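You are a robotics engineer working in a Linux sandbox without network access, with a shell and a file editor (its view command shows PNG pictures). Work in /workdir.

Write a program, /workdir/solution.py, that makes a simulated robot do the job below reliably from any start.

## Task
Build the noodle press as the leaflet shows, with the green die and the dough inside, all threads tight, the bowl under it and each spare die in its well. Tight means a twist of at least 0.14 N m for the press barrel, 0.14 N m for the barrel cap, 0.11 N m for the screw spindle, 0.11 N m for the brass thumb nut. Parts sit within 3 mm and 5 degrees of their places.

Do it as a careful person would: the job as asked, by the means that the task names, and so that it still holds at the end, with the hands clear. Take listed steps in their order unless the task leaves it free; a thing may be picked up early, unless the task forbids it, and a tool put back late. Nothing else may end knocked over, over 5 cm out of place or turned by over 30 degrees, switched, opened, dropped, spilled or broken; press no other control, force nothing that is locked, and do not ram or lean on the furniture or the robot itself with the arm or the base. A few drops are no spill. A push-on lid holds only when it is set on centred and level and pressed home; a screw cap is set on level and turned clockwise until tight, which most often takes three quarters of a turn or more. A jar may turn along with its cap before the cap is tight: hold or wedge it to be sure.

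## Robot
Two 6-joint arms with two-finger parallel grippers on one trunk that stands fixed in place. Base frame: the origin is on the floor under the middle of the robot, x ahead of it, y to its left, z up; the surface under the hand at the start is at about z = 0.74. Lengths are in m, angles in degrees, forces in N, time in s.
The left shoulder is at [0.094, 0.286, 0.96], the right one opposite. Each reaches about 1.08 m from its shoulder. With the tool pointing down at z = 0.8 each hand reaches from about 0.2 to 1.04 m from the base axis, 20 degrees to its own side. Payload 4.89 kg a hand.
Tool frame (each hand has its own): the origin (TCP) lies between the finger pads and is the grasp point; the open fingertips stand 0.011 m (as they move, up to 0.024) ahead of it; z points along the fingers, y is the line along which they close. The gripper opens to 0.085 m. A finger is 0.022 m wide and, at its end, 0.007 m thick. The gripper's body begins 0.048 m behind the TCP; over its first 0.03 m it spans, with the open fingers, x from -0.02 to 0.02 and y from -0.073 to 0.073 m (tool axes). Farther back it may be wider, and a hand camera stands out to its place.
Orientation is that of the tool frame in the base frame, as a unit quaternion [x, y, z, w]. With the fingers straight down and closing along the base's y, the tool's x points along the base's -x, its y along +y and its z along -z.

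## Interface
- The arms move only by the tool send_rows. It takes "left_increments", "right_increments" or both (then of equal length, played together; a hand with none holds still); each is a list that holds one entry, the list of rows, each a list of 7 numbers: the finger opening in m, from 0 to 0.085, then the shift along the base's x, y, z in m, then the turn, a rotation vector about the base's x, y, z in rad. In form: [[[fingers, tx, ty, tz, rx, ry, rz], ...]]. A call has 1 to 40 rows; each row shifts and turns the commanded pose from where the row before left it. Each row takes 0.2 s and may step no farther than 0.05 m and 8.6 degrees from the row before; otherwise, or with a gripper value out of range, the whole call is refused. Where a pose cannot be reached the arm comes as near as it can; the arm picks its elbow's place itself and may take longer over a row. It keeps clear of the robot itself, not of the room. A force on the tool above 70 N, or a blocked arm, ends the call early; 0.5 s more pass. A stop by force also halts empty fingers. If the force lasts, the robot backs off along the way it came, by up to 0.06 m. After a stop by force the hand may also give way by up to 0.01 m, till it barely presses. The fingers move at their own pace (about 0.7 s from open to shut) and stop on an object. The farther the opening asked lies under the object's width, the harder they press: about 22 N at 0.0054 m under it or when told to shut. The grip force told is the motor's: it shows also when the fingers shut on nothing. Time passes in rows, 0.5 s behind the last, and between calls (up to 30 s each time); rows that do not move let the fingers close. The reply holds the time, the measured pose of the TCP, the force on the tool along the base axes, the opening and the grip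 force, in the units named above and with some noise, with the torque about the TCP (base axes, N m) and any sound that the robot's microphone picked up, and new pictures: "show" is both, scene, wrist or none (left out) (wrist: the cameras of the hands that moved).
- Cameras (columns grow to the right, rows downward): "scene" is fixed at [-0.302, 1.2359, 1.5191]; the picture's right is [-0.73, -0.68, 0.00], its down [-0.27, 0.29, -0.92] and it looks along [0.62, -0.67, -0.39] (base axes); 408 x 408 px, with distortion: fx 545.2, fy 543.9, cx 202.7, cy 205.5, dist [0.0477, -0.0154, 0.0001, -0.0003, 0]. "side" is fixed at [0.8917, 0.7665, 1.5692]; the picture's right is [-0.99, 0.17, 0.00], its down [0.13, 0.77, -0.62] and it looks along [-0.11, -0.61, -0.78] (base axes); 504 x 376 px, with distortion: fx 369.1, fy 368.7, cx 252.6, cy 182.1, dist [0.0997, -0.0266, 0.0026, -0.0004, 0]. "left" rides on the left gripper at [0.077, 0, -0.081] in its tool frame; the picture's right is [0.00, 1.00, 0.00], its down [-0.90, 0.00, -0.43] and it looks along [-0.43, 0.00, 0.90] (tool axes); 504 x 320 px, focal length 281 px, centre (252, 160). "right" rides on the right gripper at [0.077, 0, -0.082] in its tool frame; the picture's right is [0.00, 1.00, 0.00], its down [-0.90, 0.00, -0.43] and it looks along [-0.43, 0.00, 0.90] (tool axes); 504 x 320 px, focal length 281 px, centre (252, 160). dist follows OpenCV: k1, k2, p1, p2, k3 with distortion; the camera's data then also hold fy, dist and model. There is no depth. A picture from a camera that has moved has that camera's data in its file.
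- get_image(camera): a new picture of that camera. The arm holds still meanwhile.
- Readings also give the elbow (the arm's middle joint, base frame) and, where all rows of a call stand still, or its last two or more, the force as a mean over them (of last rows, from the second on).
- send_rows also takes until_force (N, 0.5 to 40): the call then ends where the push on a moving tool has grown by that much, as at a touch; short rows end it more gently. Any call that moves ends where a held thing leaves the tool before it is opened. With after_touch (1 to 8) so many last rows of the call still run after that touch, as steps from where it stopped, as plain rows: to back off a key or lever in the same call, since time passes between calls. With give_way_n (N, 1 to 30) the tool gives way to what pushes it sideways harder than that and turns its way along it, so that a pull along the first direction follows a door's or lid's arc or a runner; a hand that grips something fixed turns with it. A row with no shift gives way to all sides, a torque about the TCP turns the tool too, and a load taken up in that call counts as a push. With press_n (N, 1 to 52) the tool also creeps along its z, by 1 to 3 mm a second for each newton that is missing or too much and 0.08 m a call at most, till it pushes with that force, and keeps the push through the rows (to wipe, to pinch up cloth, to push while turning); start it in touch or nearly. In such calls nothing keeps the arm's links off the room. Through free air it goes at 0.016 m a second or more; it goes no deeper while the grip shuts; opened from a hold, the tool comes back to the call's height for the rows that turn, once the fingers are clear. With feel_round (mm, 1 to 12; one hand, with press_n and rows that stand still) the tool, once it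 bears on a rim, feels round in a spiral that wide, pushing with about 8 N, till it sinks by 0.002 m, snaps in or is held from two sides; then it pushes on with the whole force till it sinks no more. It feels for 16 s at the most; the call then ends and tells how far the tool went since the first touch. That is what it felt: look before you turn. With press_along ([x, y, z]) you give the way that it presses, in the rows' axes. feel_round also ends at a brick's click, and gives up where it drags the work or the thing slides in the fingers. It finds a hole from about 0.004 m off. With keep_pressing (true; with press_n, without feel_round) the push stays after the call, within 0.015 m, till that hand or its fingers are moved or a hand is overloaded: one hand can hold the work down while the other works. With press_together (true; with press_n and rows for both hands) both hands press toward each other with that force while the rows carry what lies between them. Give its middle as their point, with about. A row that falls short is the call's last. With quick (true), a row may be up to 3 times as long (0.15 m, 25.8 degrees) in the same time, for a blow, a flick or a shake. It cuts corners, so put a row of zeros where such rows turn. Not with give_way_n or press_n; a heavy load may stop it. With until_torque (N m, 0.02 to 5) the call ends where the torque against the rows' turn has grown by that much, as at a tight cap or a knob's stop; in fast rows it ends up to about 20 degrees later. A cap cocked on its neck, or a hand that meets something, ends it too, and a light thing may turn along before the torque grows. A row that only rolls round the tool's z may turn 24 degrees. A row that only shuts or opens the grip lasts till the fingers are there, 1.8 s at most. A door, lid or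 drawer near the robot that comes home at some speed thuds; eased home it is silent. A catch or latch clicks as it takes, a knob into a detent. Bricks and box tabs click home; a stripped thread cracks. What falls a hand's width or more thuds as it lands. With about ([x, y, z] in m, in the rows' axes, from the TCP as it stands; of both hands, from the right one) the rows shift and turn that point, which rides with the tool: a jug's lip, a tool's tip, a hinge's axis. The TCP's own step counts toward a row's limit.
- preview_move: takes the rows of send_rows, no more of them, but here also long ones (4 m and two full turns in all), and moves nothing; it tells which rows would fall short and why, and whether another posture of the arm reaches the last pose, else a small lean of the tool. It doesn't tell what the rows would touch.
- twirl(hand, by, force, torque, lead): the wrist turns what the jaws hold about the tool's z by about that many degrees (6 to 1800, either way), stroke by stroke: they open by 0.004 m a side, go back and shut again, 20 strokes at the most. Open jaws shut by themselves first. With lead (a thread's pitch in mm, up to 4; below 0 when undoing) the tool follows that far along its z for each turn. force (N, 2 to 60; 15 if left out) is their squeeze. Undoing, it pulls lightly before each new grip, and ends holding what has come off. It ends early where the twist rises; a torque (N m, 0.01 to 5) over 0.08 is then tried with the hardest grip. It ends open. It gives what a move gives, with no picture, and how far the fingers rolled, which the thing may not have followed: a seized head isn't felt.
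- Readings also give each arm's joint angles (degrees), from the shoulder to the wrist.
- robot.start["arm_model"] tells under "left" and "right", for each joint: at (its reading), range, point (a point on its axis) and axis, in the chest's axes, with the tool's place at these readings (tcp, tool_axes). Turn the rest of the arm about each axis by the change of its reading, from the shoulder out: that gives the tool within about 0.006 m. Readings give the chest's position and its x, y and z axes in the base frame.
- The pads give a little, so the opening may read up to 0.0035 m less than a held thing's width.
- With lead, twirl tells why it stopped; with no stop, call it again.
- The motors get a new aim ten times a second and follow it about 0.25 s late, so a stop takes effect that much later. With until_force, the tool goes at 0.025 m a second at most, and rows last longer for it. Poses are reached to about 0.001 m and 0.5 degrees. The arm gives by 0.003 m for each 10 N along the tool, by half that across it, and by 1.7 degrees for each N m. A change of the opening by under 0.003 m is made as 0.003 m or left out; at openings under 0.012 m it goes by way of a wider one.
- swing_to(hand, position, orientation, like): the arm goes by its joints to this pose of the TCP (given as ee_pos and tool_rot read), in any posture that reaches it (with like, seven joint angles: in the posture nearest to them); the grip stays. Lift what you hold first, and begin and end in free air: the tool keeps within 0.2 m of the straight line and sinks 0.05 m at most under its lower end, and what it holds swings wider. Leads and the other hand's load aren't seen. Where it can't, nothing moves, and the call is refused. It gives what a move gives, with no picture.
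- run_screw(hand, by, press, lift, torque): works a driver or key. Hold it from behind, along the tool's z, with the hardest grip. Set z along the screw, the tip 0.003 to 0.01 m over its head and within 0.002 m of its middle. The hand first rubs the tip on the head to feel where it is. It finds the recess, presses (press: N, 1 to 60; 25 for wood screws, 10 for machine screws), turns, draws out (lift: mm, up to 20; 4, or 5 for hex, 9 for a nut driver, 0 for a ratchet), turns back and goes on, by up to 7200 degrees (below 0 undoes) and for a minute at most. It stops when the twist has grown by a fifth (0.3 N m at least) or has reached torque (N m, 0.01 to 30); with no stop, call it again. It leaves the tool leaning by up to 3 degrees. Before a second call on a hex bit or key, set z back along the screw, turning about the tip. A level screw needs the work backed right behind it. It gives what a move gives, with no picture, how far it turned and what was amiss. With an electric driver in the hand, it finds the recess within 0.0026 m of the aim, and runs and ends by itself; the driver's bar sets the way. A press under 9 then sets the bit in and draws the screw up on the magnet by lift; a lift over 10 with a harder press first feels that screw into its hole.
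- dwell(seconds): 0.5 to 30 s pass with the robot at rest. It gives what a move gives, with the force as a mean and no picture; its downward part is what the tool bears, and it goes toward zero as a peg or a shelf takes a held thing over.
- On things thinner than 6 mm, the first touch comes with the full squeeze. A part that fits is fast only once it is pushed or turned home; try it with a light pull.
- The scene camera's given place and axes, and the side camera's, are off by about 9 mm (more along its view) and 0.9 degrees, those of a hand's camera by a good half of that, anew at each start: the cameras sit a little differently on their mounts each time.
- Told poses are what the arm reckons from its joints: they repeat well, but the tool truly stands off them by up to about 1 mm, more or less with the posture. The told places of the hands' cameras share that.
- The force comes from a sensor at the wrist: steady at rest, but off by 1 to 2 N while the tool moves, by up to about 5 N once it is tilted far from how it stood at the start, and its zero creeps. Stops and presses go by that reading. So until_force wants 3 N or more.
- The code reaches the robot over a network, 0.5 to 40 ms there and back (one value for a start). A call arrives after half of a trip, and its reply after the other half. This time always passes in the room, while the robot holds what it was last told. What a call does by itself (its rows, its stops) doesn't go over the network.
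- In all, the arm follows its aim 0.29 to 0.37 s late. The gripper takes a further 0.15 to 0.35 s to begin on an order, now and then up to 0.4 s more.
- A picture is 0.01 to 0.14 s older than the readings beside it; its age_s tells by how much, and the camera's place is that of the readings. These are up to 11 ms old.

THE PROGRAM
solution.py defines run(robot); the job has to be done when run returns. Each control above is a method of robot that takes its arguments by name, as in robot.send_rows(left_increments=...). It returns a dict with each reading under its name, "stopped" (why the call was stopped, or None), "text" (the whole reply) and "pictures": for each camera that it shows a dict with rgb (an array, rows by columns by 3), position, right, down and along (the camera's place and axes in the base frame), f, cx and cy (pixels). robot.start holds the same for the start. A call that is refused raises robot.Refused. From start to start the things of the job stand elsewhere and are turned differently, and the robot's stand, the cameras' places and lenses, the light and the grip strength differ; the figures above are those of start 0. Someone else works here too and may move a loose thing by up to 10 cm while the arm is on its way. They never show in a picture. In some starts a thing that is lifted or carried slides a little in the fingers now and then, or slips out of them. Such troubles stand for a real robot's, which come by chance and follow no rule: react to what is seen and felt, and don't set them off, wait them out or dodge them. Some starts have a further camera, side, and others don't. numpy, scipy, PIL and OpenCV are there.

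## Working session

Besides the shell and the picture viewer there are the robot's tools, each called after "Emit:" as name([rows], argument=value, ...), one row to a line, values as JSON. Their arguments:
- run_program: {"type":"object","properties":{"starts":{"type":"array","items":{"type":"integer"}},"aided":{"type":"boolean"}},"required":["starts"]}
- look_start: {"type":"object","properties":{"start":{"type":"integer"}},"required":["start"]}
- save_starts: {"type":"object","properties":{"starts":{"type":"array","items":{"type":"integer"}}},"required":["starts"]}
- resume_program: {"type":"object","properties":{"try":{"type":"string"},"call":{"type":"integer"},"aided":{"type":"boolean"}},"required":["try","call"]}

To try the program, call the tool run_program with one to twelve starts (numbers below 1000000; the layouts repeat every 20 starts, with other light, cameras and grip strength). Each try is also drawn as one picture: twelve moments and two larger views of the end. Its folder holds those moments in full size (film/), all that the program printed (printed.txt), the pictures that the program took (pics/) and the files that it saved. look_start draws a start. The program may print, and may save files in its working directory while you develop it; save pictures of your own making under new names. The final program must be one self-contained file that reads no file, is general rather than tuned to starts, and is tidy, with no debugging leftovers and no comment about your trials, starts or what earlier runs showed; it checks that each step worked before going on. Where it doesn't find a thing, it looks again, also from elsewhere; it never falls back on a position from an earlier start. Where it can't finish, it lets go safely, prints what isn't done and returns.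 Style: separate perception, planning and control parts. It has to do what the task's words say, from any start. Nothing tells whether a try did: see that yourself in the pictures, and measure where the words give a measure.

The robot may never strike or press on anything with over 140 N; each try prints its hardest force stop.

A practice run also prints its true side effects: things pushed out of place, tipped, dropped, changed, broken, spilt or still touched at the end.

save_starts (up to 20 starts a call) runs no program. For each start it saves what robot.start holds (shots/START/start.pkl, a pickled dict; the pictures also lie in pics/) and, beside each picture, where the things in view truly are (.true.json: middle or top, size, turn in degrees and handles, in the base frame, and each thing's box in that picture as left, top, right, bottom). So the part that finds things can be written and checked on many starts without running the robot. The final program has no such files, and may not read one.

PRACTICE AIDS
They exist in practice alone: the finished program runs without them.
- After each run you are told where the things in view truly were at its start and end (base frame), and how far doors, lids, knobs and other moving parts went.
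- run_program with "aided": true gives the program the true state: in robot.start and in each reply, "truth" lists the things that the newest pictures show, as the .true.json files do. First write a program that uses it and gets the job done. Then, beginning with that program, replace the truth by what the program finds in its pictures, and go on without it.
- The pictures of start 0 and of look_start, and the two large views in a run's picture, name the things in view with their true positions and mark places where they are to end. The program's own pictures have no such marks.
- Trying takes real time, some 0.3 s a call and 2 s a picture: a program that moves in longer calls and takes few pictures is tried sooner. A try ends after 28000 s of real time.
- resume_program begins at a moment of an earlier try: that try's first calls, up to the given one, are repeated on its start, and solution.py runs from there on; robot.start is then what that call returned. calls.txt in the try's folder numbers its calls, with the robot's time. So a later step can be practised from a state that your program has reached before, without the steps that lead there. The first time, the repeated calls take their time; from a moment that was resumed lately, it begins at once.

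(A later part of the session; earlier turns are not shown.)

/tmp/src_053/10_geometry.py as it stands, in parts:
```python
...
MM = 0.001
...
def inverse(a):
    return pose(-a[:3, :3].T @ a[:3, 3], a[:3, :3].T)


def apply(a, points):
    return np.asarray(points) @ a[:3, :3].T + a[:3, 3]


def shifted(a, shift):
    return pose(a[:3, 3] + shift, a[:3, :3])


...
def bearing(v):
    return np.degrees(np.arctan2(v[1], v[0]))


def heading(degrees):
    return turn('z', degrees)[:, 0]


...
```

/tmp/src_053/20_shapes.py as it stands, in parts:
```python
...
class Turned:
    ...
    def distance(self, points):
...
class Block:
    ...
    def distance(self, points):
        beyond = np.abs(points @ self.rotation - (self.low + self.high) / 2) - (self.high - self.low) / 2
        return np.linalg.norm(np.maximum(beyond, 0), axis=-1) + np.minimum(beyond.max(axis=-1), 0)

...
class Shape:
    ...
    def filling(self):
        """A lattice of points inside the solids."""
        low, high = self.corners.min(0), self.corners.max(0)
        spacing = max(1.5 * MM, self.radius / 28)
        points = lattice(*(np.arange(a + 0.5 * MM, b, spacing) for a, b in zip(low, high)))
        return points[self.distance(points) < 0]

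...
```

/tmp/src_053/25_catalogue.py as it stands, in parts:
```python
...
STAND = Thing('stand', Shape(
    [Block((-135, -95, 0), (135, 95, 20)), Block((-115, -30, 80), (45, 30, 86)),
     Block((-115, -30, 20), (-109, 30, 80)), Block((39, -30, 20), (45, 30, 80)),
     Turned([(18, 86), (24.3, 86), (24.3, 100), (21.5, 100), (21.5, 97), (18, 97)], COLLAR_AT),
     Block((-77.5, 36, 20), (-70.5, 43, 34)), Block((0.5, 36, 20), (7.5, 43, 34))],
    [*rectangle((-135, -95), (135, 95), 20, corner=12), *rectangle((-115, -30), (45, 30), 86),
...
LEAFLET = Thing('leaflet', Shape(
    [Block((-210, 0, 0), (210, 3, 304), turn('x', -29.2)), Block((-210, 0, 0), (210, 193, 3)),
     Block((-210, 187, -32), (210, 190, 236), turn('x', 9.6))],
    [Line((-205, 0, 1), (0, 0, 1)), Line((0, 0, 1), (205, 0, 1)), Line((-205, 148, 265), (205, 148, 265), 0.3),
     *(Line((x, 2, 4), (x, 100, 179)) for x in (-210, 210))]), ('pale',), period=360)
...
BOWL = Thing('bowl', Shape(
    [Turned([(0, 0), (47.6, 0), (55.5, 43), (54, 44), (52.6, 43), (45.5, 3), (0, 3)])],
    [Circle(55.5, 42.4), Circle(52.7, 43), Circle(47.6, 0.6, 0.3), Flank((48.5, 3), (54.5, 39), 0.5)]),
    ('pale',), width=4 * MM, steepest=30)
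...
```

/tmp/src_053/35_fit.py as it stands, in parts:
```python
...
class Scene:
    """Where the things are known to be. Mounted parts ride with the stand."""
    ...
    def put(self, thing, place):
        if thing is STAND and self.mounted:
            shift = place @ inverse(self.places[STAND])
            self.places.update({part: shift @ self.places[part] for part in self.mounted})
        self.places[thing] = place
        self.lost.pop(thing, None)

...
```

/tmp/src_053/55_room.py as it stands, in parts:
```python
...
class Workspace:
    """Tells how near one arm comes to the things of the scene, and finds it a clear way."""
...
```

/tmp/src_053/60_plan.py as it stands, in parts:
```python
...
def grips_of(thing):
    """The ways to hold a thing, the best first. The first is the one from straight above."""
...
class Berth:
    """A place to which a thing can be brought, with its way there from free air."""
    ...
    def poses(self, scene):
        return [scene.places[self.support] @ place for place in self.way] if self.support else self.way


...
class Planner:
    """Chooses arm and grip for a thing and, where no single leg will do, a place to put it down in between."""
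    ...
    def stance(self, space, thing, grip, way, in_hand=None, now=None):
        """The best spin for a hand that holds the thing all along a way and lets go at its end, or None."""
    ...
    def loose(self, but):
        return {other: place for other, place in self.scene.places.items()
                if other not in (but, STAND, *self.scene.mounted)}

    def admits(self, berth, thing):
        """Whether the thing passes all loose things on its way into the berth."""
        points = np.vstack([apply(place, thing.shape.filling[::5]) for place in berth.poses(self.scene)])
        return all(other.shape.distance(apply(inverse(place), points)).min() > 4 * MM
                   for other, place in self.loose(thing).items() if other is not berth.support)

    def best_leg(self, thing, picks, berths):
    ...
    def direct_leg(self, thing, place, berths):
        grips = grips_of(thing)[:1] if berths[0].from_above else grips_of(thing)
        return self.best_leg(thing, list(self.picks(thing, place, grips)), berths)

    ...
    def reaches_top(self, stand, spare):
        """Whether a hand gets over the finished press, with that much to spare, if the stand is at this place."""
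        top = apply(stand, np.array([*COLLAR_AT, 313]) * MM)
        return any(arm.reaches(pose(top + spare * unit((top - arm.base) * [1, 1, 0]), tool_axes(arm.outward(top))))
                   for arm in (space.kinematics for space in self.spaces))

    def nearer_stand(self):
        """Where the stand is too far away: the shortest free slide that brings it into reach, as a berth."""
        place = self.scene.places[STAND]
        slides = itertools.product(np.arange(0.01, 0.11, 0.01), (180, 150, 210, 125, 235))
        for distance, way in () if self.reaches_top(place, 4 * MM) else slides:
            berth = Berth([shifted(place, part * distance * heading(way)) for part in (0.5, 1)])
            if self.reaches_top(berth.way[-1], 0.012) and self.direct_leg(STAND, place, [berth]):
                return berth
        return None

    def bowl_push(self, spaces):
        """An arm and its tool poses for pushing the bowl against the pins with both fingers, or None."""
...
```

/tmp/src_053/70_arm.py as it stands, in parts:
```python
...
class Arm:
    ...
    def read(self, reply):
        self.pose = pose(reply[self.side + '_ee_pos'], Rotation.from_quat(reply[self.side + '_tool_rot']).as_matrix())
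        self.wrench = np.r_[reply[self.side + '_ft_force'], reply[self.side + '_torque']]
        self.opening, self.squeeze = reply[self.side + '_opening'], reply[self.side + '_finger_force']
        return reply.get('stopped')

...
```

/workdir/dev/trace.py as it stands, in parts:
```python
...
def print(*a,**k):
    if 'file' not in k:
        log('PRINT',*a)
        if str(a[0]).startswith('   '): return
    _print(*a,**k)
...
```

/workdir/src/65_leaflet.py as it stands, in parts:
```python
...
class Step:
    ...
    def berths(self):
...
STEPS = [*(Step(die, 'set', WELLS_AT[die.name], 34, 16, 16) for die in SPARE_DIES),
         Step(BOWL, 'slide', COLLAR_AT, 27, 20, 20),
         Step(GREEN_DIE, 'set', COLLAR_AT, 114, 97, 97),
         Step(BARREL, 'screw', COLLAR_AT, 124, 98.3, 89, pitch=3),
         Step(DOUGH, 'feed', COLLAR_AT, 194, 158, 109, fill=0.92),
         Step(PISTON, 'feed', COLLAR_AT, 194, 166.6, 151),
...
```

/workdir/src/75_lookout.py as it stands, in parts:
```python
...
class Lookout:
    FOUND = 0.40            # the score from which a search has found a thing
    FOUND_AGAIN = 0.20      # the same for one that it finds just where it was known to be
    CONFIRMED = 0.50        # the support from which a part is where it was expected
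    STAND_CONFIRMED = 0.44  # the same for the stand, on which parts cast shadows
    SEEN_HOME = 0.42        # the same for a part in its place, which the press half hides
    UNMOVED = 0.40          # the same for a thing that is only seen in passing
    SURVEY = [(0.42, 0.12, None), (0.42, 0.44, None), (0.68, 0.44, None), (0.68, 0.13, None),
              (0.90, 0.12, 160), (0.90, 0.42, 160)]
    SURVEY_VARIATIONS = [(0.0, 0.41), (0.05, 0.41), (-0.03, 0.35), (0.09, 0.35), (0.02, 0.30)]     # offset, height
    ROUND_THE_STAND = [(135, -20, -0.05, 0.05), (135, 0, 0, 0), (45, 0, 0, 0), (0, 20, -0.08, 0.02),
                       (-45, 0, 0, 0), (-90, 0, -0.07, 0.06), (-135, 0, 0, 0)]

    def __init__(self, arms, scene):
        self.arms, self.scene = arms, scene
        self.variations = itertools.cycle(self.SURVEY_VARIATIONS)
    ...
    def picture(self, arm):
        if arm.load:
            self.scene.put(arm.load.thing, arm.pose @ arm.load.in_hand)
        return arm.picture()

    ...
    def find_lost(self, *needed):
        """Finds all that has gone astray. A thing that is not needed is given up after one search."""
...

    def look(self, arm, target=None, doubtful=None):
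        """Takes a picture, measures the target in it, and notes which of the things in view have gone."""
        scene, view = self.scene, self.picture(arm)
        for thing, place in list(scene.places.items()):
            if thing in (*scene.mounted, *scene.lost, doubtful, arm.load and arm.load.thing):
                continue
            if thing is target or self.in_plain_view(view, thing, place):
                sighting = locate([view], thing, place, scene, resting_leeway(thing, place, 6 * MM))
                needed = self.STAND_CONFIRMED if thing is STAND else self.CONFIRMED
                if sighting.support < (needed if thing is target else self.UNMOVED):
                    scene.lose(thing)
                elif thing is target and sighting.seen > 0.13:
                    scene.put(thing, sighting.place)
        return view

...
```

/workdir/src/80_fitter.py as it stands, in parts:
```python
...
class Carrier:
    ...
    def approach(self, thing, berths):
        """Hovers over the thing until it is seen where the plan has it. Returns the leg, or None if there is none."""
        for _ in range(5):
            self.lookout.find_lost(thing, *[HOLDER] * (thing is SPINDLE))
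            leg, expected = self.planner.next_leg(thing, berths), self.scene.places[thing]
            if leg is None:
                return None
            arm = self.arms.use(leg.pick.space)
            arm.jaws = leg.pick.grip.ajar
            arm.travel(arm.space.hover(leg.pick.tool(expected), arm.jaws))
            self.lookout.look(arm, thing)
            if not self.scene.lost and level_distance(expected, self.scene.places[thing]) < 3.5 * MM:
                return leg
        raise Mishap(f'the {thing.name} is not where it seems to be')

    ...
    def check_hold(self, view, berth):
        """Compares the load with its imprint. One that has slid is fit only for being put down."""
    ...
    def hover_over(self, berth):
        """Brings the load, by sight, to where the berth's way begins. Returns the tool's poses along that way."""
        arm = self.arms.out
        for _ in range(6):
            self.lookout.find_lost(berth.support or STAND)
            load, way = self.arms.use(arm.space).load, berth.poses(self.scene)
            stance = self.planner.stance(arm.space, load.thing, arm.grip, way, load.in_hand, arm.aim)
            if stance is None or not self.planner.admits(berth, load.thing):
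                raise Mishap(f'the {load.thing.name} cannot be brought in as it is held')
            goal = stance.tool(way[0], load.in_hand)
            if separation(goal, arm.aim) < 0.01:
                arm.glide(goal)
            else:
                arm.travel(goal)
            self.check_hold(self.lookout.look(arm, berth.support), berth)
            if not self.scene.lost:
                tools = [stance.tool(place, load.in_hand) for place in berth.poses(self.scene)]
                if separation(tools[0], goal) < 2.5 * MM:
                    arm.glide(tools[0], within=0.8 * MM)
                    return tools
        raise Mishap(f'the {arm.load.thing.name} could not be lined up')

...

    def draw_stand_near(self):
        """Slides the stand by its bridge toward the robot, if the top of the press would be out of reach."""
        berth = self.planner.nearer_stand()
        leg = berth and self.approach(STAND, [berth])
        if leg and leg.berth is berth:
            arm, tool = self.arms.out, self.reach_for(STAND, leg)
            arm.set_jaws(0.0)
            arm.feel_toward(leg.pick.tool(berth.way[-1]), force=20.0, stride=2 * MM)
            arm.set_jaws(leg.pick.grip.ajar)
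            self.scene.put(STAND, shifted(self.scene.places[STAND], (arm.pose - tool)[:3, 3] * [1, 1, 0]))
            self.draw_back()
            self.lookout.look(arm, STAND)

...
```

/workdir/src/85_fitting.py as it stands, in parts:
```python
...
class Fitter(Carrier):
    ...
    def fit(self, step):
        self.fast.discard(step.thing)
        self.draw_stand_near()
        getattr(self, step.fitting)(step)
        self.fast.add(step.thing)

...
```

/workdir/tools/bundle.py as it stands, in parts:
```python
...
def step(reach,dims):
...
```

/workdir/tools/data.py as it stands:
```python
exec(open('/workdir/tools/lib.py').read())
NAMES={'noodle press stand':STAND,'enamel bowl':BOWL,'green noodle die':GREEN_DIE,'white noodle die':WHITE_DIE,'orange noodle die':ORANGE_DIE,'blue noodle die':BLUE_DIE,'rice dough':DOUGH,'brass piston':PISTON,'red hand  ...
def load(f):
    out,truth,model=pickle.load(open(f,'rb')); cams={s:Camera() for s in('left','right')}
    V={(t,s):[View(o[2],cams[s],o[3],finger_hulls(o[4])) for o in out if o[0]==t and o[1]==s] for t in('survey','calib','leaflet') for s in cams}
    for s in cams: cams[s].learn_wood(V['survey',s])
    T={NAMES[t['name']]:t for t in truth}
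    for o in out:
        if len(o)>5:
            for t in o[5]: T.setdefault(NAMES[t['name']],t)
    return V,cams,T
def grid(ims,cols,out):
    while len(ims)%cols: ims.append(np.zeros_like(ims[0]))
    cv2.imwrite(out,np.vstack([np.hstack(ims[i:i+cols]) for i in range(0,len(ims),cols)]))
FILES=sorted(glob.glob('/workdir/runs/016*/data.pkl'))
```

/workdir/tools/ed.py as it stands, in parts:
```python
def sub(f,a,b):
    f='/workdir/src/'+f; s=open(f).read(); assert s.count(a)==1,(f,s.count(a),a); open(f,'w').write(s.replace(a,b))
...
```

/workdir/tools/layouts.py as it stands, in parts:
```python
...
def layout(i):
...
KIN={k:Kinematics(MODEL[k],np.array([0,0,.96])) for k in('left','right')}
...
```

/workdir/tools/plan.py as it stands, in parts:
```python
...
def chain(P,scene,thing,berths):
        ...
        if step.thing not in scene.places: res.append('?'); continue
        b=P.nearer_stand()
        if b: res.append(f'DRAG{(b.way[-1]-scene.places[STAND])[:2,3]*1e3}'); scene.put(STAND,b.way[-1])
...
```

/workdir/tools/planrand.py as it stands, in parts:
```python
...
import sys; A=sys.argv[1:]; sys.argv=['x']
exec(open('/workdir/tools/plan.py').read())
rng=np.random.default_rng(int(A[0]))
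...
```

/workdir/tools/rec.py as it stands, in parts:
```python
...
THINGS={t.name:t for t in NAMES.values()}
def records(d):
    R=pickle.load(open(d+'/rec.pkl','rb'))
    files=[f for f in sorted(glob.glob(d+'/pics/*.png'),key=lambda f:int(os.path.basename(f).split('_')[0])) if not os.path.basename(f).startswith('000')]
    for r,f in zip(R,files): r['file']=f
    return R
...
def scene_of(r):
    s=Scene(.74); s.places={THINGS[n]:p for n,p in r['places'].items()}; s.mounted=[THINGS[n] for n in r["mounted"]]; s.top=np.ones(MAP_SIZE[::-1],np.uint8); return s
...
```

```bash
cd /workdir; sed -n 120,230p src/35_fit.py; cat src/70_arm.py
```

```text
        columns, rows = (np.clip((local[:, k] + moves[:, k, None]) * scale + float(view.centre[k] + 0.5),
                                 0, int(view.size[k] - 1)).astype(np.int32) for k in (0, 1))
        return view.edge_maps[layers % view.DIRECTIONS, rows, columns] @ (every * self.weights[::every])

    def match(self, place, reach):
        """Finds the picture's edge beside every point, at most reach pixels away."""
        points = apply(place, self.points)
        pixels = self.view.project(points)
        self.normals = self.view.normals(points, self.tangents @ place[:3, :3].T)
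        offsets = steps(reach + 0.5, 0.25)
        probes = (pixels[:, None] + offsets[:, None] * self.normals[:, None]).astype(np.float32)
        profiles = cv2.remap(self.view.image, probes[..., 0], probes[..., 1], cv2.INTER_CUBIC,
                             borderMode=cv2.BORDER_REPLICATE)
        slopes, offsets = np.linalg.norm(profiles[:, 4:] - profiles[:, :-4], axis=2), offsets[2:-2]
        best = (slopes * np.exp(-0.5 * (offsets / reach) ** 2)).argmax(axis=1)
        strength = slopes[np.arange(len(best)), best] * (best > 0) * (best < len(offsets) - 1)
        self.found = pixels + offsets[best, None] * self.normals
        self.clarity = strength ** 2 / (strength ** 2 + 8 ** 2)

    def equations(self, place, tolerance):
        """The matches' misses and weights, and how the misses follow a twist of the thing and of the camera."""
        view, world = self.view, apply(place, self.points)
        local = apply(inverse(view.pose), world)
        misses = np.sum(self.normals * (self.found - view.pixels(local)), axis=1)
        weights = self.weights * self.clarity / (1 + (misses / tolerance) ** 2)
        inward = -np.sum(self.normals * local[:, :2], axis=1) / local[:, 2]
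        by_local = np.c_[self.normals, inward] * view.focal / local[:, 2:]
        by_world = by_local @ view.pose[:3, :3].T
        by_thing = np.c_[by_world, np.cross(world - apply(place, self.hub), by_world)]
        return misses, weights, by_thing, -np.c_[by_local, np.cross(local, by_local)]


def nudged(thing, place, step):
    return shifted(turned_about(place, thing.middle(place), twist(step)[:3, :3]), step[:3])


def outlines_of(views, thing, place, scene):
    outlines = [Outline(view, thing, place, scene) for view in views]
    return [outline for outline in outlines if len(outline.points) >= 8]


def support_of(outlines, place):
    for outline in outlines:
        outline.match(place, 2.0)
    confirmed = sum(outline.equations(place, 1.0)[1].sum() for outline in outlines)
    return confirmed / max(sum(outline.weights.sum() for outline in outlines), 1e-6)


def align(views, thing, guess, scene, leeway):
    """The place within the leeway at which the outline gathers the most votes."""
    pixel = min(np.linalg.norm(thing.middle(guess) - view.eye) / view.focal for view in views)
    reach = steps(leeway.shift, max(1.5 * pixel, leeway.shift / 14))
    lifts = steps(leeway.lift, 4 * MM) if leeway.lift > 2 * MM else [0.0]
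    shifts = lattice(reach, reach, lifts) @ leeway.axes.T
    outlines, best, most = outlines_of(views, thing, guess, scene), guess, 0.0
    for angle in steps(leeway.turn, np.degrees(2.5 * pixel / thing.shape.radius)) if outlines else ():
        place = turned_about(guess, thing.middle(guess), turn(leeway.axes[:, 2], angle))
        votes = sum(outline.votes(place, shifts) for outline in outlines)
        if votes.max() > most:
            best, most = shifted(place, shifts[votes.argmax()]), votes.max()
    return best


def locate(views, thing, guess, scene, leeway):
    """Fits a thing near the guess: first by votes, then by least squares on the matched edges."""
    place = align(views, thing, guess, scene, leeway)
    stiffness, total = leeway.stiffness(), np.zeros(6)
    for reaches in ((3.0, 2.5), (2.0, 1.5, 1.5)):
        outlines = outlines_of(views, thing, place, scene)
        if not outlines:
            return Sighting(place, 0.0, 0.0)
        for reach in reaches:
            normal, pull = stiffness.copy(), -stiffness @ total
            for outline in outlines:
                outline.match(place, reach)
                misses, weights, by_thing, _ = outline.equations(place, 0.4 * reach)
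                normal += by_thing.T @ (weights[:, None] * by_thing) / EDGE_REDUNDANCY
                pull += by_thing.T @ (weights * misses) / EDGE_REDUNDANCY
            step = np.linalg.solve(normal, pull)
            place, total = nudged(thing, place, step), total + step
    return Sighting(place, support_of(outlines, place), max(outline.seen for outline in outlines))


EDGE_REDUNDANCY = 4.0


def calibrate(camera, views, scene):
    """Finds the camera's mount and the stand's place from views all round the stand. Returns the worst support."""
    place = scene.places[STAND]
    outlines = []
    for view in views:
        own = locate([view], STAND, place, scene, Leeway(0.024, 2.5, lift=0.024, tilt=1.0)).place
        for outline in outlines_of([view], STAND, own, scene):
            outline.match(own, 2.0)
            outlines.append(outline)
    stiffness = np.diag(1 / np.square([0.05, 0.05, 1e-5, 1e-5, 1e-5, 0.1, 0.005, 0.005, 0.005, 0.01, 0.01, 0.01]))
    total = np.zeros(12)
    for tolerance in (30, 10, 4, 2, 1.2, 1.0, 0.8, 0.6, 0.6):
        normal, pull = stiffness.copy(), -stiffness @ total
        for outline in outlines:
            if tolerance < 2:
                outline.match(place, 2.5 * tolerance)
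            misses, weights, by_thing, by_mount = outline.equations(place, tolerance)
            slopes = np.c_[by_thing, by_mount]
            normal += slopes.T @ (weights[:, None] * slopes) / EDGE_REDUNDANCY
            pull += slopes.T @ (weights * misses) / EDGE_REDUNDANCY
        step = np.linalg.solve(normal, pull)
        place, camera.mount, total = nudged(STAND, place, step[:6]), camera.mount @ twist(step[6:]), total + step
    return place, [support_of([outline], place) for outline in outlines]


# ----------------------------------------------------------------------------
# Control: one arm and its hand
# ----------------------------------------------------------------------------
class Mishap(Exception):
    """A move or a check went wrong. The job looks again and tries anew."""


class Collision(Mishap):
    """An arm met something where the way should have been clear."""


class Cornered(Mishap):
    """An arm found no clear way."""


class Arm:
    """Sends rows to one arm and keeps its commanded pose, which every row builds on."""
    ROWS_PER_CALL = 40
    ROW_DECIMALS = 4        # the robot rounds a row's numbers to this
    GENTLE_STROKE = 0.0047  # long enough for the fingers to make it without overshooting

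    def __init__(self, robot, space):
        self.robot, self.space, self.side = robot, space, space.side
        self.camera = Camera()
        self.load, self.grip = None, None
        self.read(robot.start)
        self.aim, self.jaws = self.pose.copy(), min(self.opening, FULLY_OPEN)
        self.free_wrench = self.wrench

    def read(self, reply):
        self.pose = pose(reply[self.side + '_ee_pos'], Rotation.from_quat(reply[self.side + '_tool_rot']).as_matrix())
        self.wrench = np.r_[reply[self.side + '_ft_force'], reply[self.side + '_torque']]
        self.opening, self.squeeze = reply[self.side + '_opening'], reply[self.side + '_finger_force']
        return reply.get('stopped')

    @property
    def felt(self):
        """The force and the torque on the tool, counted from when it last stood in free air."""
        return self.wrench - self.free_wrench

    def call(self, control, **arguments):
        try:
            return getattr(self.robot, control)(**arguments)
        except self.robot.Refused as refusal:
            raise Mishap(f'the robot refused: {refusal}') from refusal

    def picture(self, past_load=False):
        """A new view. In one that looks past the load, the load counts as a part of the hand."""
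        picture = self.call('get_image', camera=self.side)['pictures'][self.side]
        hand = finger_hulls(self.opening) + (self.load.hulls() if self.load and past_load else [])
        return View(picture, self.camera, self.pose, hand)

    def rows_to(self, poses):
        """The rows that lead through the poses, each with the commanded pose that it ends in."""
        aim = self.aim
        for target in poses:
            shift, rotation = target[:3, 3] - aim[:3, 3], rotation_between(aim, target)
            count = int(max(np.linalg.norm(shift) / 0.049, np.linalg.norm(rotation) / np.radians(8.5))) + 1
            step = np.round(np.r_[shift, rotation] / count, self.ROW_DECIMALS)
            for _ in range(count):
                aim = pose(aim[:3, 3] + step[:3], twist(step)[:3, :3] @ aim[:3, :3])
                yield [float(self.jaws), *step.tolist()], aim

    def send(self, poses, **options):
        """Runs through the poses. Returns why the robot stopped early, or None."""
        plan = list(self.rows_to(poses))
        for first in range(0, len(plan), self.ROWS_PER_CALL):
            rows, aims = zip(*plan[first:first + self.ROWS_PER_CALL])
            stopped = self.read(self.call('send_rows', **{self.side + '_increments': [list(rows)]}, **options))
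            self.aim = self.pose.copy() if stopped or 'press_n' in options else aims[-1]
            if stopped:
                return stopped
        return None

    def carry(self, poses, **options):
        """Like send, but minds the load. A soft one may lose touch for a moment and still be held."""
        for _ in range(4):
            stopped = self.send(poses, **options)
            alarm = bool(stopped) and 'left the tool' in stopped
            if self.load and (alarm or not self.load.thing.soft) and not self.holds():
                raise Mishap(f'the {self.load.thing.name} left the fingers')
            if not alarm:
                return stopped
            poses = poses[int(np.argmin([np.linalg.norm((tool - self.pose) * [1, 1, 1, 5]) for tool in poses])):]
        raise Mishap(f'the {self.side} hand keeps losing touch')

    def is_shut_on(self, width):
        return abs(self.opening - width) < 2.4 * MM and self.squeeze > 3

    def holds(self):
        """Whether the fingers are on the load. Of a soft one only a picture tells that."""
        if self.load.thing.soft:
            return self.load.imprint.slide(self.picture()) is not None
        return self.is_shut_on(self.grip.width)

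    def follow(self, poses, within=2 * MM):
        """Runs through free air and comes to rest at the last pose. What is missing then is made up for."""
        goal = poses[-1]
        for _ in range(3):
            stopped = self.carry([*poses, goal])
            self.aim, self.free_wrench, poses = self.pose.copy(), self.wrench, [goal]
            if stopped or np.linalg.norm(self.wrench[:3]) > 12:
                raise Collision(f'the {self.side} arm met something')
            if separation(self.pose, goal) < within:
                return
        if separation(self.pose, goal) > 4 * MM:
            raise Mishap(f'the {self.side} arm fell short')

    def glide(self, goal, stride=0.015, within=2 * MM):
        self.follow(self.space.line(self.aim, goal, stride), within)

    def route_to(self, goal):
        opening = self.grip.width if self.load else max(self.opening, self.jaws)
        return self.space.route(self.aim, goal, opening, self.load)

    def can_stand_at(self, tool):
        """Whether the hand has ample room at this pose, and a way to get there."""
        return self.space.room([tool], self.opening, load=self.load) > 0.022 and self.route_to(tool) is not None

    def travel(self, goal):
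        """Goes to the goal by a way that is clear of all known things. A load goes the last bit by feel."""
        route = self.route_to(goal)
        if route is None:
            raise Cornered(f'the {self.side} arm has no clear way')
        if self.load and len(route) > 2:
            self.follow(route[:-2], within=0.01)
            if self.probe(route[-2:], 8.0):
                raise Collision(f'the {self.load.thing.name} met something on its way')
            route = []
        self.follow(route or [goal])

    def probe(self, poses, force):
        """Runs slowly through the poses until the tool touches something. Returns whether it did."""
        return self.carry(poses, until_force=force) is not None

    def feel_toward(self, goal, force=3.0, stride=1.5 * MM):
        return self.probe(self.space.line(self.aim, goal, stride), force)

    def lifts(self, height, force=7.0):
        """Pulls gently upward. Returns whether the tool came up; if it is held back, it lets up again."""
        start = self.pose
        held_back = self.feel_toward(raised(self.aim, height), force, height / 4)
        if not held_back and self.pose[2, 3] - start[2, 3] > height / 3:
            return True
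        self.carry([start])
        return False

    def feel_round(self, force, millimetres):
        """Presses down and circles on a rim until the load sinks in."""
        self.carry([self.aim] * 3, press_n=force, feel_round=millimetres, press_along=[0, 0, -1])

    def press(self, force, degrees=0.0):
        """Presses down while turning, and gives way to the side as the last reading asks."""
        sideways = np.clip(self.felt[:3] * [0.12, 0.12, 0], -0.6, 0.6) * MM
        goal = shifted(turned_about(self.aim, self.aim[:3, 3], turn('z', degrees)), sideways)
        self.carry([goal] * 4, press_n=force)

    def set_jaws(self, opening):
        self.jaws = min(opening, FULLY_OPEN)
        if self.send([self.aim] * 5):
            self.send([self.aim] * 5)

    def shut_on(self, thing, width):
        """Grips firmly or, a soft thing, only as hard as it takes to feel it. Returns whether it is there."""
        if not thing.soft:
            self.set_jaws(0.0)
            return self.is_shut_on(width)
        for depth in (1.2, 1.2, 1.2, 1.6, 2.1, 2.7, 3.3):
            self.set_jaws(width - depth * MM + self.GENTLE_STROKE)
            self.set_jaws(width - depth * MM)
            if np.mean([self.fresh_squeeze() for _ in range(5)]) > 0.35:
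                return True
        return False

    def fresh_squeeze(self):
        self.send([self.aim])
        return self.squeeze

    def release(self, opening):
        self.load, self.grip = None, None
        self.set_jaws(opening)

    def twirl(self, degrees, pitch, torque):
        """Screws down what is between the fingers. Returns how far they rolled and why they stopped."""
        reply = self.call('twirl', hand=self.side, by=int(degrees), force=20, lead=float(pitch), torque=torque)
        stopped = self.read(reply)
        self.aim, self.jaws = self.pose.copy(), min(self.opening, FULLY_OPEN)
        return abs(reply['fingers rolled']), stopped or ''


class Arms:
    """Both arms. One of them is out over the table at a time; the other waits at its side."""

    def __init__(self, robot, scene):
        chest = np.array(robot.start['chest position'])
        self.both = [Arm(robot, Workspace(side, Kinematics(robot.start['arm_model'][side], chest), scene))
                     for side in ('left', 'right')]
        self.scene, self.out = scene, self.both[1]

    def park(self, arm):
        arm.travel(pose([0.35, 0.55 * arm.space.sign, self.scene.table + 0.3], tool_axes(0)))

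    def use(self, space):
        """Hands over to the arm of that workspace."""
        if self.out.space is not space:
            self.park(self.out)
        self.out = next(arm for arm in self.both if arm.space is space)
        return self.out

    def in_turn(self):
        """Both arms, the one that is out first."""
        return sorted(self.both, key=lambda arm: arm is not self.out)
```

```bash
cd /workdir; cp -r src /tmp/src_056; python3 - <<'EOF'
exec(open('/workdir/tools/ed.py').read())
sub('75_lookout.py','''    def look(self, arm, target=None, doubtful=None):
        """Takes a picture, measures the target in it, and notes which of the things in view have gone."""
''','''    def look(self, arm, target=None, doubtful=None, repeats=0):
        """Takes a picture, measures the target in it, and notes which of the things in view have gone."""
''')
sub('75_lookout.py','''                if sighting.support < (needed if thing is target else self.UNMOVED):
''','''                if sighting.seen and sighting.support < (needed if thing is target else self.UNMOVED) - leniency:
''')
sub('75_lookout.py','''        scene, view = self.scene, self.picture(arm)
        for thing, place in list(scene.places.items()):''','''        scene, view, leniency = self.scene, self.picture(arm), repeats * self.LENIENCY
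        for thing, place in list(scene.places.items()):''')
sub('75_lookout.py','''    SURVEY = [(0.42''','''    LENIENCY = 0.04         # how much less is asked each time that a look is repeated after a search
    SURVEY = [(0.42''')
sub('80_fitter.py','''        for _ in range(5):
            self.lookout.find_lost(thing,''','''        for repeats in range(5):
            self.lookout.find_lost(thing,''')
sub('80_fitter.py','''            self.lookout.look(arm, thing)
''','''            self.lookout.look(arm, thing, repeats=repeats)
''')
sub('80_fitter.py','''        for _ in range(6):
            self.lookout.find_lost(berth.support or STAND)''','''        for repeats in range(6):
            self.lookout.find_lost(berth.support or STAND)''')
sub('80_fitter.py','''self.check_hold(self.lookout.look(arm, berth.support), berth)''','''self.check_hold(self.lookout.look(arm, berth.support, repeats=repeats), berth)''')
EOF
python3 build.py dev/trace.py; grep -n "def look\|look(" dev/trace.py
cat > /tmp/t5.py <<'EOF'
import sys; A=sys.argv[1:]; sys.argv=['x']
exec(open('/workdir/tools/layouts.py').read())
rng=np.random.default_rng(int(A[0])); step=STEPS[3]
def gap(sc):
    pts=np.vstack([apply(p,BOWL.shape.filling[::5]) for p in step.berths[0].poses(sc)])
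    return LEAFLET.shape.distance(apply(inverse(sc.places[LEAFLET]),pts)).min()
def feasible(sc):
    P=Planner(sc,[Workspace(k,KIN[k],sc) for k in KIN])
    ok=[sp.side[0] for sp in P.spaces if any(P.admits(b,BOWL) and P.stance(sp,BOWL,g,b.poses(sc)) for b in step.berths for g in grips_of(BOWL))]
    sc.places[BOWL]=step.berths[0].poses(sc)[-1]; push=P.bowl_push(P.spaces); del sc.places[BOWL]
    return ''.join(ok) or 'NONE', bool(push)
for i in range(20):
    sc,T=layout(i)
    if LEAFLET not in sc.places: print(i,'no leaflet'); continue
    full=dict(sc.places); old=full[STAND]; sc.places={STAND:old,LEAFLET:full[LEAFLET]}
    print(i,'natural',round(gap(sc)*1e3),'yaw',round(bearing(old[:3,0])),end=' | ')
    res=[]
    for _ in range(300):
        new=shifted(old,rng.uniform(.03,.1)*heading(rng.uniform(0,360)))
        pts=apply(new,STAND.shape.filling[::7])
        if min(o.shape.distance(apply(inverse(p),pts)).min() for o,p in full.items() if o is not STAND)<.008: continue
        sc.places[STAND]=new; res.append((gap(sc),new))
    res.sort(key=lambda r:r[0]); print(len(res),'free;',sum(g<.06 for g,_ in res),'near',end=': ')
    near=[r for r in res if r[0]<.09]
    for g,new in near[::max(1,len(near)//5)]:
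        sc.places[STAND]=new; P=Planner(sc,[Workspace(k,KIN[k],sc) for k in KIN])
        print(round(g*1e3),*feasible(sc),'' if P.reaches_top(new,4*MM) else 'far',end='; ')
    print(flush=True)
EOF
timeout 560 python3 /tmp/t5.py 1
```

```text
0 no leaflet
1 no leaflet
2 no leaflet
3 no leaflet
4 no leaflet
5 no leaflet
6 natural 174 yaw -89 | 46 free; 0 near: 
7 natural 191 yaw 14 | 215 free; 0 near: 
8 natural 176 yaw -91 | 146 free; 0 near: 
9 no leaflet
10 natural 136 yaw -98 | 75 free; 0 near: 80 lr True ; 87 lr True ; 89 lr True ; 89 lr True ; 
11 natural 142 yaw -85 | 104 free; 0 near: 
12 natural 144 yaw -86 | 108 free; 0 near: 80 lr True ; 84 lr True ; 85 lr True ; 86 lr True ; 87 lr True ; 89 lr True ; 
13 no leaflet
14 no leaflet
15 no leaflet
16 no leaflet
17 no leaflet
18 natural 15 yaw 90 | 132 free; 130 near: -1 NONE True ; 2 NONE True ; 17 lr True ; 29 lr True ; 42 lr True ; 63 lr True ; 
19 no leaflet
```

```bash
cd /workdir; cat tools/rec.py | head -30; cat > /tmp/t6.py <<'EOF'
import sys; sys.argv=['x']
exec(open('/workdir/tools/layouts.py').read())
exec(open('/workdir/tools/rec.py').read().split('\n',1)[1])
L={}
for d in sorted(glob.glob('/workdir/runs/0[45]*_start*'),reverse=True):
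    i=int(d.split('start')[1])%20
    if i in L or not os.path.exists(d+'/rec.pkl'): continue
    try: R=records(d)
    except Exception as e: continue
    for r in R:
        s=scene_of(r)
        if LEAFLET in s.places and len(s.places)>=15: L[i]={t.name:p for t,p in s.places.items()}; break
pickle.dump(L,open('/tmp/leaflets.pkl','wb')); print(sorted(L))
EOF
timeout 500 python3 /tmp/t6.py
```

```text
exec(open('/workdir/tools/data.py').read())
import os
THINGS={t.name:t for t in NAMES.values()}
def records(d):
    R=pickle.load(open(d+'/rec.pkl','rb'))
    files=[f for f in sorted(glob.glob(d+'/pics/*.png'),key=lambda f:int(os.path.basename(f).split('_')[0])) if not os.path.basename(f).startswith('000')]
    for r,f in zip(R,files): r['file']=f
    return R
def view_of(r,extra=()):
    cam=Camera(); cam.mount=r['mount']; cam.wood=r['wood']; cam.calibrated=True
    rgb=cv2.imread(r['file'])[...,::-1]; t=r['told']
    return View(dict(rgb=rgb,right=t[:3,0],down=t[:3,1],along=t[:3,2],position=t[:3,3],f=r['f'],cx=r['c'][0]+.5,cy=r['c'][1]+.5),cam,r['tool'],finger_hulls(r['opening'])+list(extra))
def scene_of(r):
    s=Scene(.74); s.places={THINGS[n]:p for n,p in r['places'].items()}; s.mounted=[THINGS[n] for n in r["mounted"]]; s.top=np.ones(MAP_SIZE[::-1],np.uint8); return s
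def draw(r,items=(),box=None,scale=2,view=None,label=''):
    v=view or view_of(r); im=cv2.resize(cv2.imread(r['file']),None,fx=scale,fy=scale,interpolation=cv2.INTER_CUBIC); s=scene_of(r)
    for thing,place,col in items:
        o=Outline(v,thing,place,s)
        for p in v.project(apply(place,o.points)): cv2.circle(im,tuple(np.round((p+.5)*scale-.5).astype(int).tolist()),1,col,-1)
    if box: im=im[box[1]*scale:box[3]*scale,box[0]*scale:box[2]*scale].copy()
    cv2.putText(im,f"{r['call']} {label}",(4,14),0,.5,(0,0,255),1)
    return im
def at(R,call): return next(r for r in R if r['call']==call)
[0, 1, 2, 3, 4, 5, 6, 7, 8, 9, 10, 11, 12, 13, 14, 15, 16, 17, 18, 19]
```

```bash
cd /workdir; sed -i 's|    sc,T=layout(i)|    sc=Scene(.74); TH={t.name:t for t in NAMES.values()}; sc.places={TH[n]:p for n,p in pickle.load(open("/tmp/leaflets.pkl","rb"))[i].items()}|' /tmp/t5.py; timeout 570 python3 /tmp/t5.py 1
```

```text
0 natural 123 yaw -93 | 118 free; 0 near: 77 lr True far; 77 lr True far; 81 lr True ; 83 lr True ; 86 lr True ; 88 lr True ; 89 lr True ; 
1 natural 208 yaw -89 | 145 free; 0 near: 
2 natural 109 yaw -91 | 66 free; 0 near: 80 lr True far; 82 lr True far; 83 lr True far; 84 lr True far; 86 lr True far; 
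3 natural 151 yaw -91 | 80 free; 0 near: 86 lr True ; 88 lr True ; 89 lr True ; 
4 natural 100 yaw 179 | 80 free; 0 near: 65 lr True ; 69 lr True ; 76 lr True ; 80 lr True ; 86 lr True ; 88 lr True ; 
5 natural 203 yaw -91 | 128 free; 0 near: 
6 natural 174 yaw -89 | 37 free; 0 near: 
7 natural 257 yaw 14 | 193 free; 0 near: 
8 natural 176 yaw -91 | 131 free; 0 near: 
9 natural 109 yaw -91 | 51 free; 0 near: 83 lr True ; 85 lr True ; 86 lr True ; 87 lr True far; 88 lr True ; 89 lr True ; 90 lr True ; 
10 natural 137 yaw -98 | 75 free; 0 near: 78 lr True ; 79 lr True ; 82 lr True ; 84 lr True ; 87 lr True ; 88 lr True ; 88 lr True ; 
11 natural 145 yaw -85 | 94 free; 0 near: 
12 natural 146 yaw -86 | 115 free; 0 near: 80 lr True ; 80 lr True ; 83 lr True ; 84 lr True ; 87 lr True ; 87 lr True ; 88 lr True ; 
13 natural 176 yaw -88 | 61 free; 0 near: 
14 natural 162 yaw -90 | 70 free; 0 near: 
15 natural 28 yaw 90 | 59 free; 59 near: -1 NONE True far; -1 NONE False far; -1 NONE True ; -1 NONE True far; 6 lr True far; 20 lr True ; 
16 natural 175 yaw -90 | 87 free; 0 near: 88 lr True far; 89 lr True far; 
17 natural 182 yaw -84 | 88 free; 0 near: 
18 natural -1 yaw 89 | 124 free; 124 near: -1 NONE True ; 4 lr True ; 18 lr True ; 30 lr True ; 39 lr True ; 51 lr True ; 
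19 natural 166 yaw -93 | 135 free; 0 near: 
```

```bash
cd /workdir; python3 - <<'EOF'
exec(open('/workdir/tools/ed.py').read())
sub('60_plan.py','''    def admits(self, berth, thing):
        """Whether the thing passes all loose things on its way into the berth."""
        points = np.vstack([apply(place, thing.shape.filling[::5]) for place in berth.poses(self.scene)])
        return all(other.shape.distance(apply(inverse(place), points)).min() > 4 * MM
                   for other, place in self.loose(thing).items() if other is not berth.support)
''','''    def clearances(self, thing, way):
        """Each loose thing with how near the thing comes to it along a way."""
        points = np.vstack([apply(place, thing.shape.filling[::5]) for place in way])
        return ((other, other.shape.distance(apply(inverse(place), points)).min())
                for other, place in self.loose(thing).items())

    def admits(self, berth, thing):
        """Whether the thing passes all loose things on its way into the berth."""
        return all(gap > 4 * MM or other is berth.support
                   for other, gap in self.clearances(thing, berth.poses(self.scene)))
''')
sub('60_plan.py','''    def nearer_stand(self):
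        """Where the stand is too far away: the shortest free slide that brings it into reach, as a berth."""
        place = self.scene.places[STAND]
        slides = itertools.product(np.arange(0.01, 0.11, 0.01), (180, 150, 210, 125, 235))
        for distance, way in () if self.reaches_top(place, 4 * MM) else slides:
            berth = Berth([shifted(place, part * distance * heading(way)) for part in (0.5, 1)])
            if self.reaches_top(berth.way[-1], 0.012) and self.direct_leg(STAND, place, [berth]):
                return berth
        return None
''','''    def suits(self, stand, step, spare):
        """Whether a stand at this place is in reach, and the step's part gets in past what cannot be taken away."""
        clearances = self.clearances(step.thing, [stand @ place for place in step.berths[0].way])
        return self.reaches_top(stand, spare) and all(gap > 1.5 * spare or other.width for other, gap in clearances)

    def nearer_stand(self, step):
        """Where the stand is badly placed for a step: the shortest free slide that mends this, as a berth."""
        place = self.scene.places[STAND]
        slides = itertools.product(np.arange(0.01, 0.11, 0.01), (180, 150, 210, 125, 235))
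        for distance, way in () if self.suits(place, step, 4 * MM) else slides:
            berth = Berth([shifted(place, part * distance * heading(way)) for part in (0.5, 1)])
            if self.suits(berth.way[-1], step, 0.012) and self.direct_leg(STAND, place, [berth]):
                return berth
        return None
''')
sub('80_fitter.py','''    def draw_stand_near(self):
        """Slides the stand by its bridge toward the robot, if the top of the press would be out of reach."""
        berth = self.planner.nearer_stand()
''','''    def draw_stand_near(self, step):
        """Slides the stand by its bridge toward the robot, if the step could not be done where it is."""
        berth = self.planner.nearer_stand(step)
''')
sub('85_fitting.py','self.draw_stand_near()','self.draw_stand_near(step)')
EOF
sed -i 's/P.nearer_stand()/P.nearer_stand(step)/' tools/plan.py tools/planrand.py
python3 build.py dev/trace.py
cat > /tmp/t7.py <<'EOF'
import sys; A=sys.argv[1:]; sys.argv=['x']
exec(open('/workdir/tools/plan.py').read())
exec(open('/workdir/tools/rec.py').read().split('\n',1)[1])
R=records('/workdir/runs/056_start258'); r=R[-1]; s=scene_of(r); s.top=next(x['top'] for x in R if x['top'] is not None)
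P=Planner(s,[Workspace(k,KIN[k],s) for k in KIN]); step=STEPS[3]
t0=time.time(); b=P.nearer_stand(step); print('258:',(b.way[-1]-s.places[STAND])[:2,3]*1e3,time.time()-t0); s.put(STAND,b.way[-1]); print(chain(P,s,BOWL,step.berths))
L=pickle.load(open('/tmp/leaflets.pkl','rb')); rng=np.random.default_rng(2)
for i in range(20):
    sc=Scene(.74); sc.places={THINGS[n]:p for n,p in L[i].items()}; sc.top=s.top
    P=Planner(sc,[Workspace(k,KIN[k],sc) for k in KIN])
    print(i,[st.thing.name for st in STEPS if not P.suits(sc.places[STAND],st,4*MM)],end='; ')
print()
for i in (15,18):
    sc0,T=layout(i); full={**sc0.places,LEAFLET:L[i]['leaflet']}; old=full[STAND]; n=0
    for _ in range(2000):
        new=shifted(old,rng.uniform(.03,.1)*heading(rng.uniform(0,360))); pts=apply(new,STAND.shape.filling[::7])
        if min(o.shape.distance(apply(inverse(p),pts)).min() for o,p in full.items() if o is not STAND)<.008: continue
        sc=Scene(.74); sc.places={**full,STAND:new}; sc.top=s.top
        for st in STEPS[:3]: sc.places[st.thing]=st.place(sc); sc.mounted.append(st.thing)
        P=Planner(sc,[Workspace(k,KIN[k],sc) for k in KIN])
        if P.suits(new,step,4*MM): continue
        b=P.nearer_stand(step)
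        if b: sc.put(STAND,b.way[-1])
        print(i,np.round((new-old)[:2,3]*1e3),'slide',b and np.round((b.way[-1]-new)[:2,3]*1e3),chain(P,sc,BOWL,step.berths),flush=True); n+=1
        if n>=9: break
EOF
timeout 570 python3 /tmp/t7.py
```

```text
258: [-30.   0.] 0.8029196262359619
['r10']
0 []; 1 []; 2 ['orange die', 'blue die', 'white die', 'bowl', 'green die', 'barrel', 'dough', 'piston', 'cap', 'spindle', 'wheel', 'thumb nut']; 3 []; 4 []; 5 []; 6 []; 7 []; 8 []; 9 []; 10 []; 11 []; 12 []; 13 []; 14 []; 15 []; 16 []; 17 []; 18 ['bowl']; 19 []; 
15 [41. 15.] slide [-46. -66.] ['r9']
15 [ 46. -24.] slide [-50.   0.] ['r9']
15 [ 33. -29.] slide [-26. -15.] ['r9']
15 [ 45. -63.] slide None ['CLEAR cap', 'l0', 'NOWAY']
15 [36.  9.] slide [-29. -41.] ['r18']
15 [35. 13.] slide [-29. -41.] ['r18']
15 [50. 16.] slide [-40. -57.] ['r18']
15 [37.  1.] slide [-35. -20.] ['r18']
15 [ 26. -57.] slide [-20.   0.] ['r9']
18 [37. -8.] slide [-40.   0.] ['r9']
18 [24. 34.] slide [-30.   0.] ['r9']
18 [21. 29.] slide [-30.   0.] ['r9']
18 [ 42. -17.] slide [-50.   0.] ['r9']
18 [40. 62.] slide [-17.  10.] ['r9']
18 [26. 40.] slide [-30.   0.] ['r9']
18 [22. 48.] slide [-20.   0.] ['r9']
18 [ 31. -45.] slide [-30.   0.] ['r9']
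18 [ 36. -28.] slide [-40.   0.] ['r9']
```

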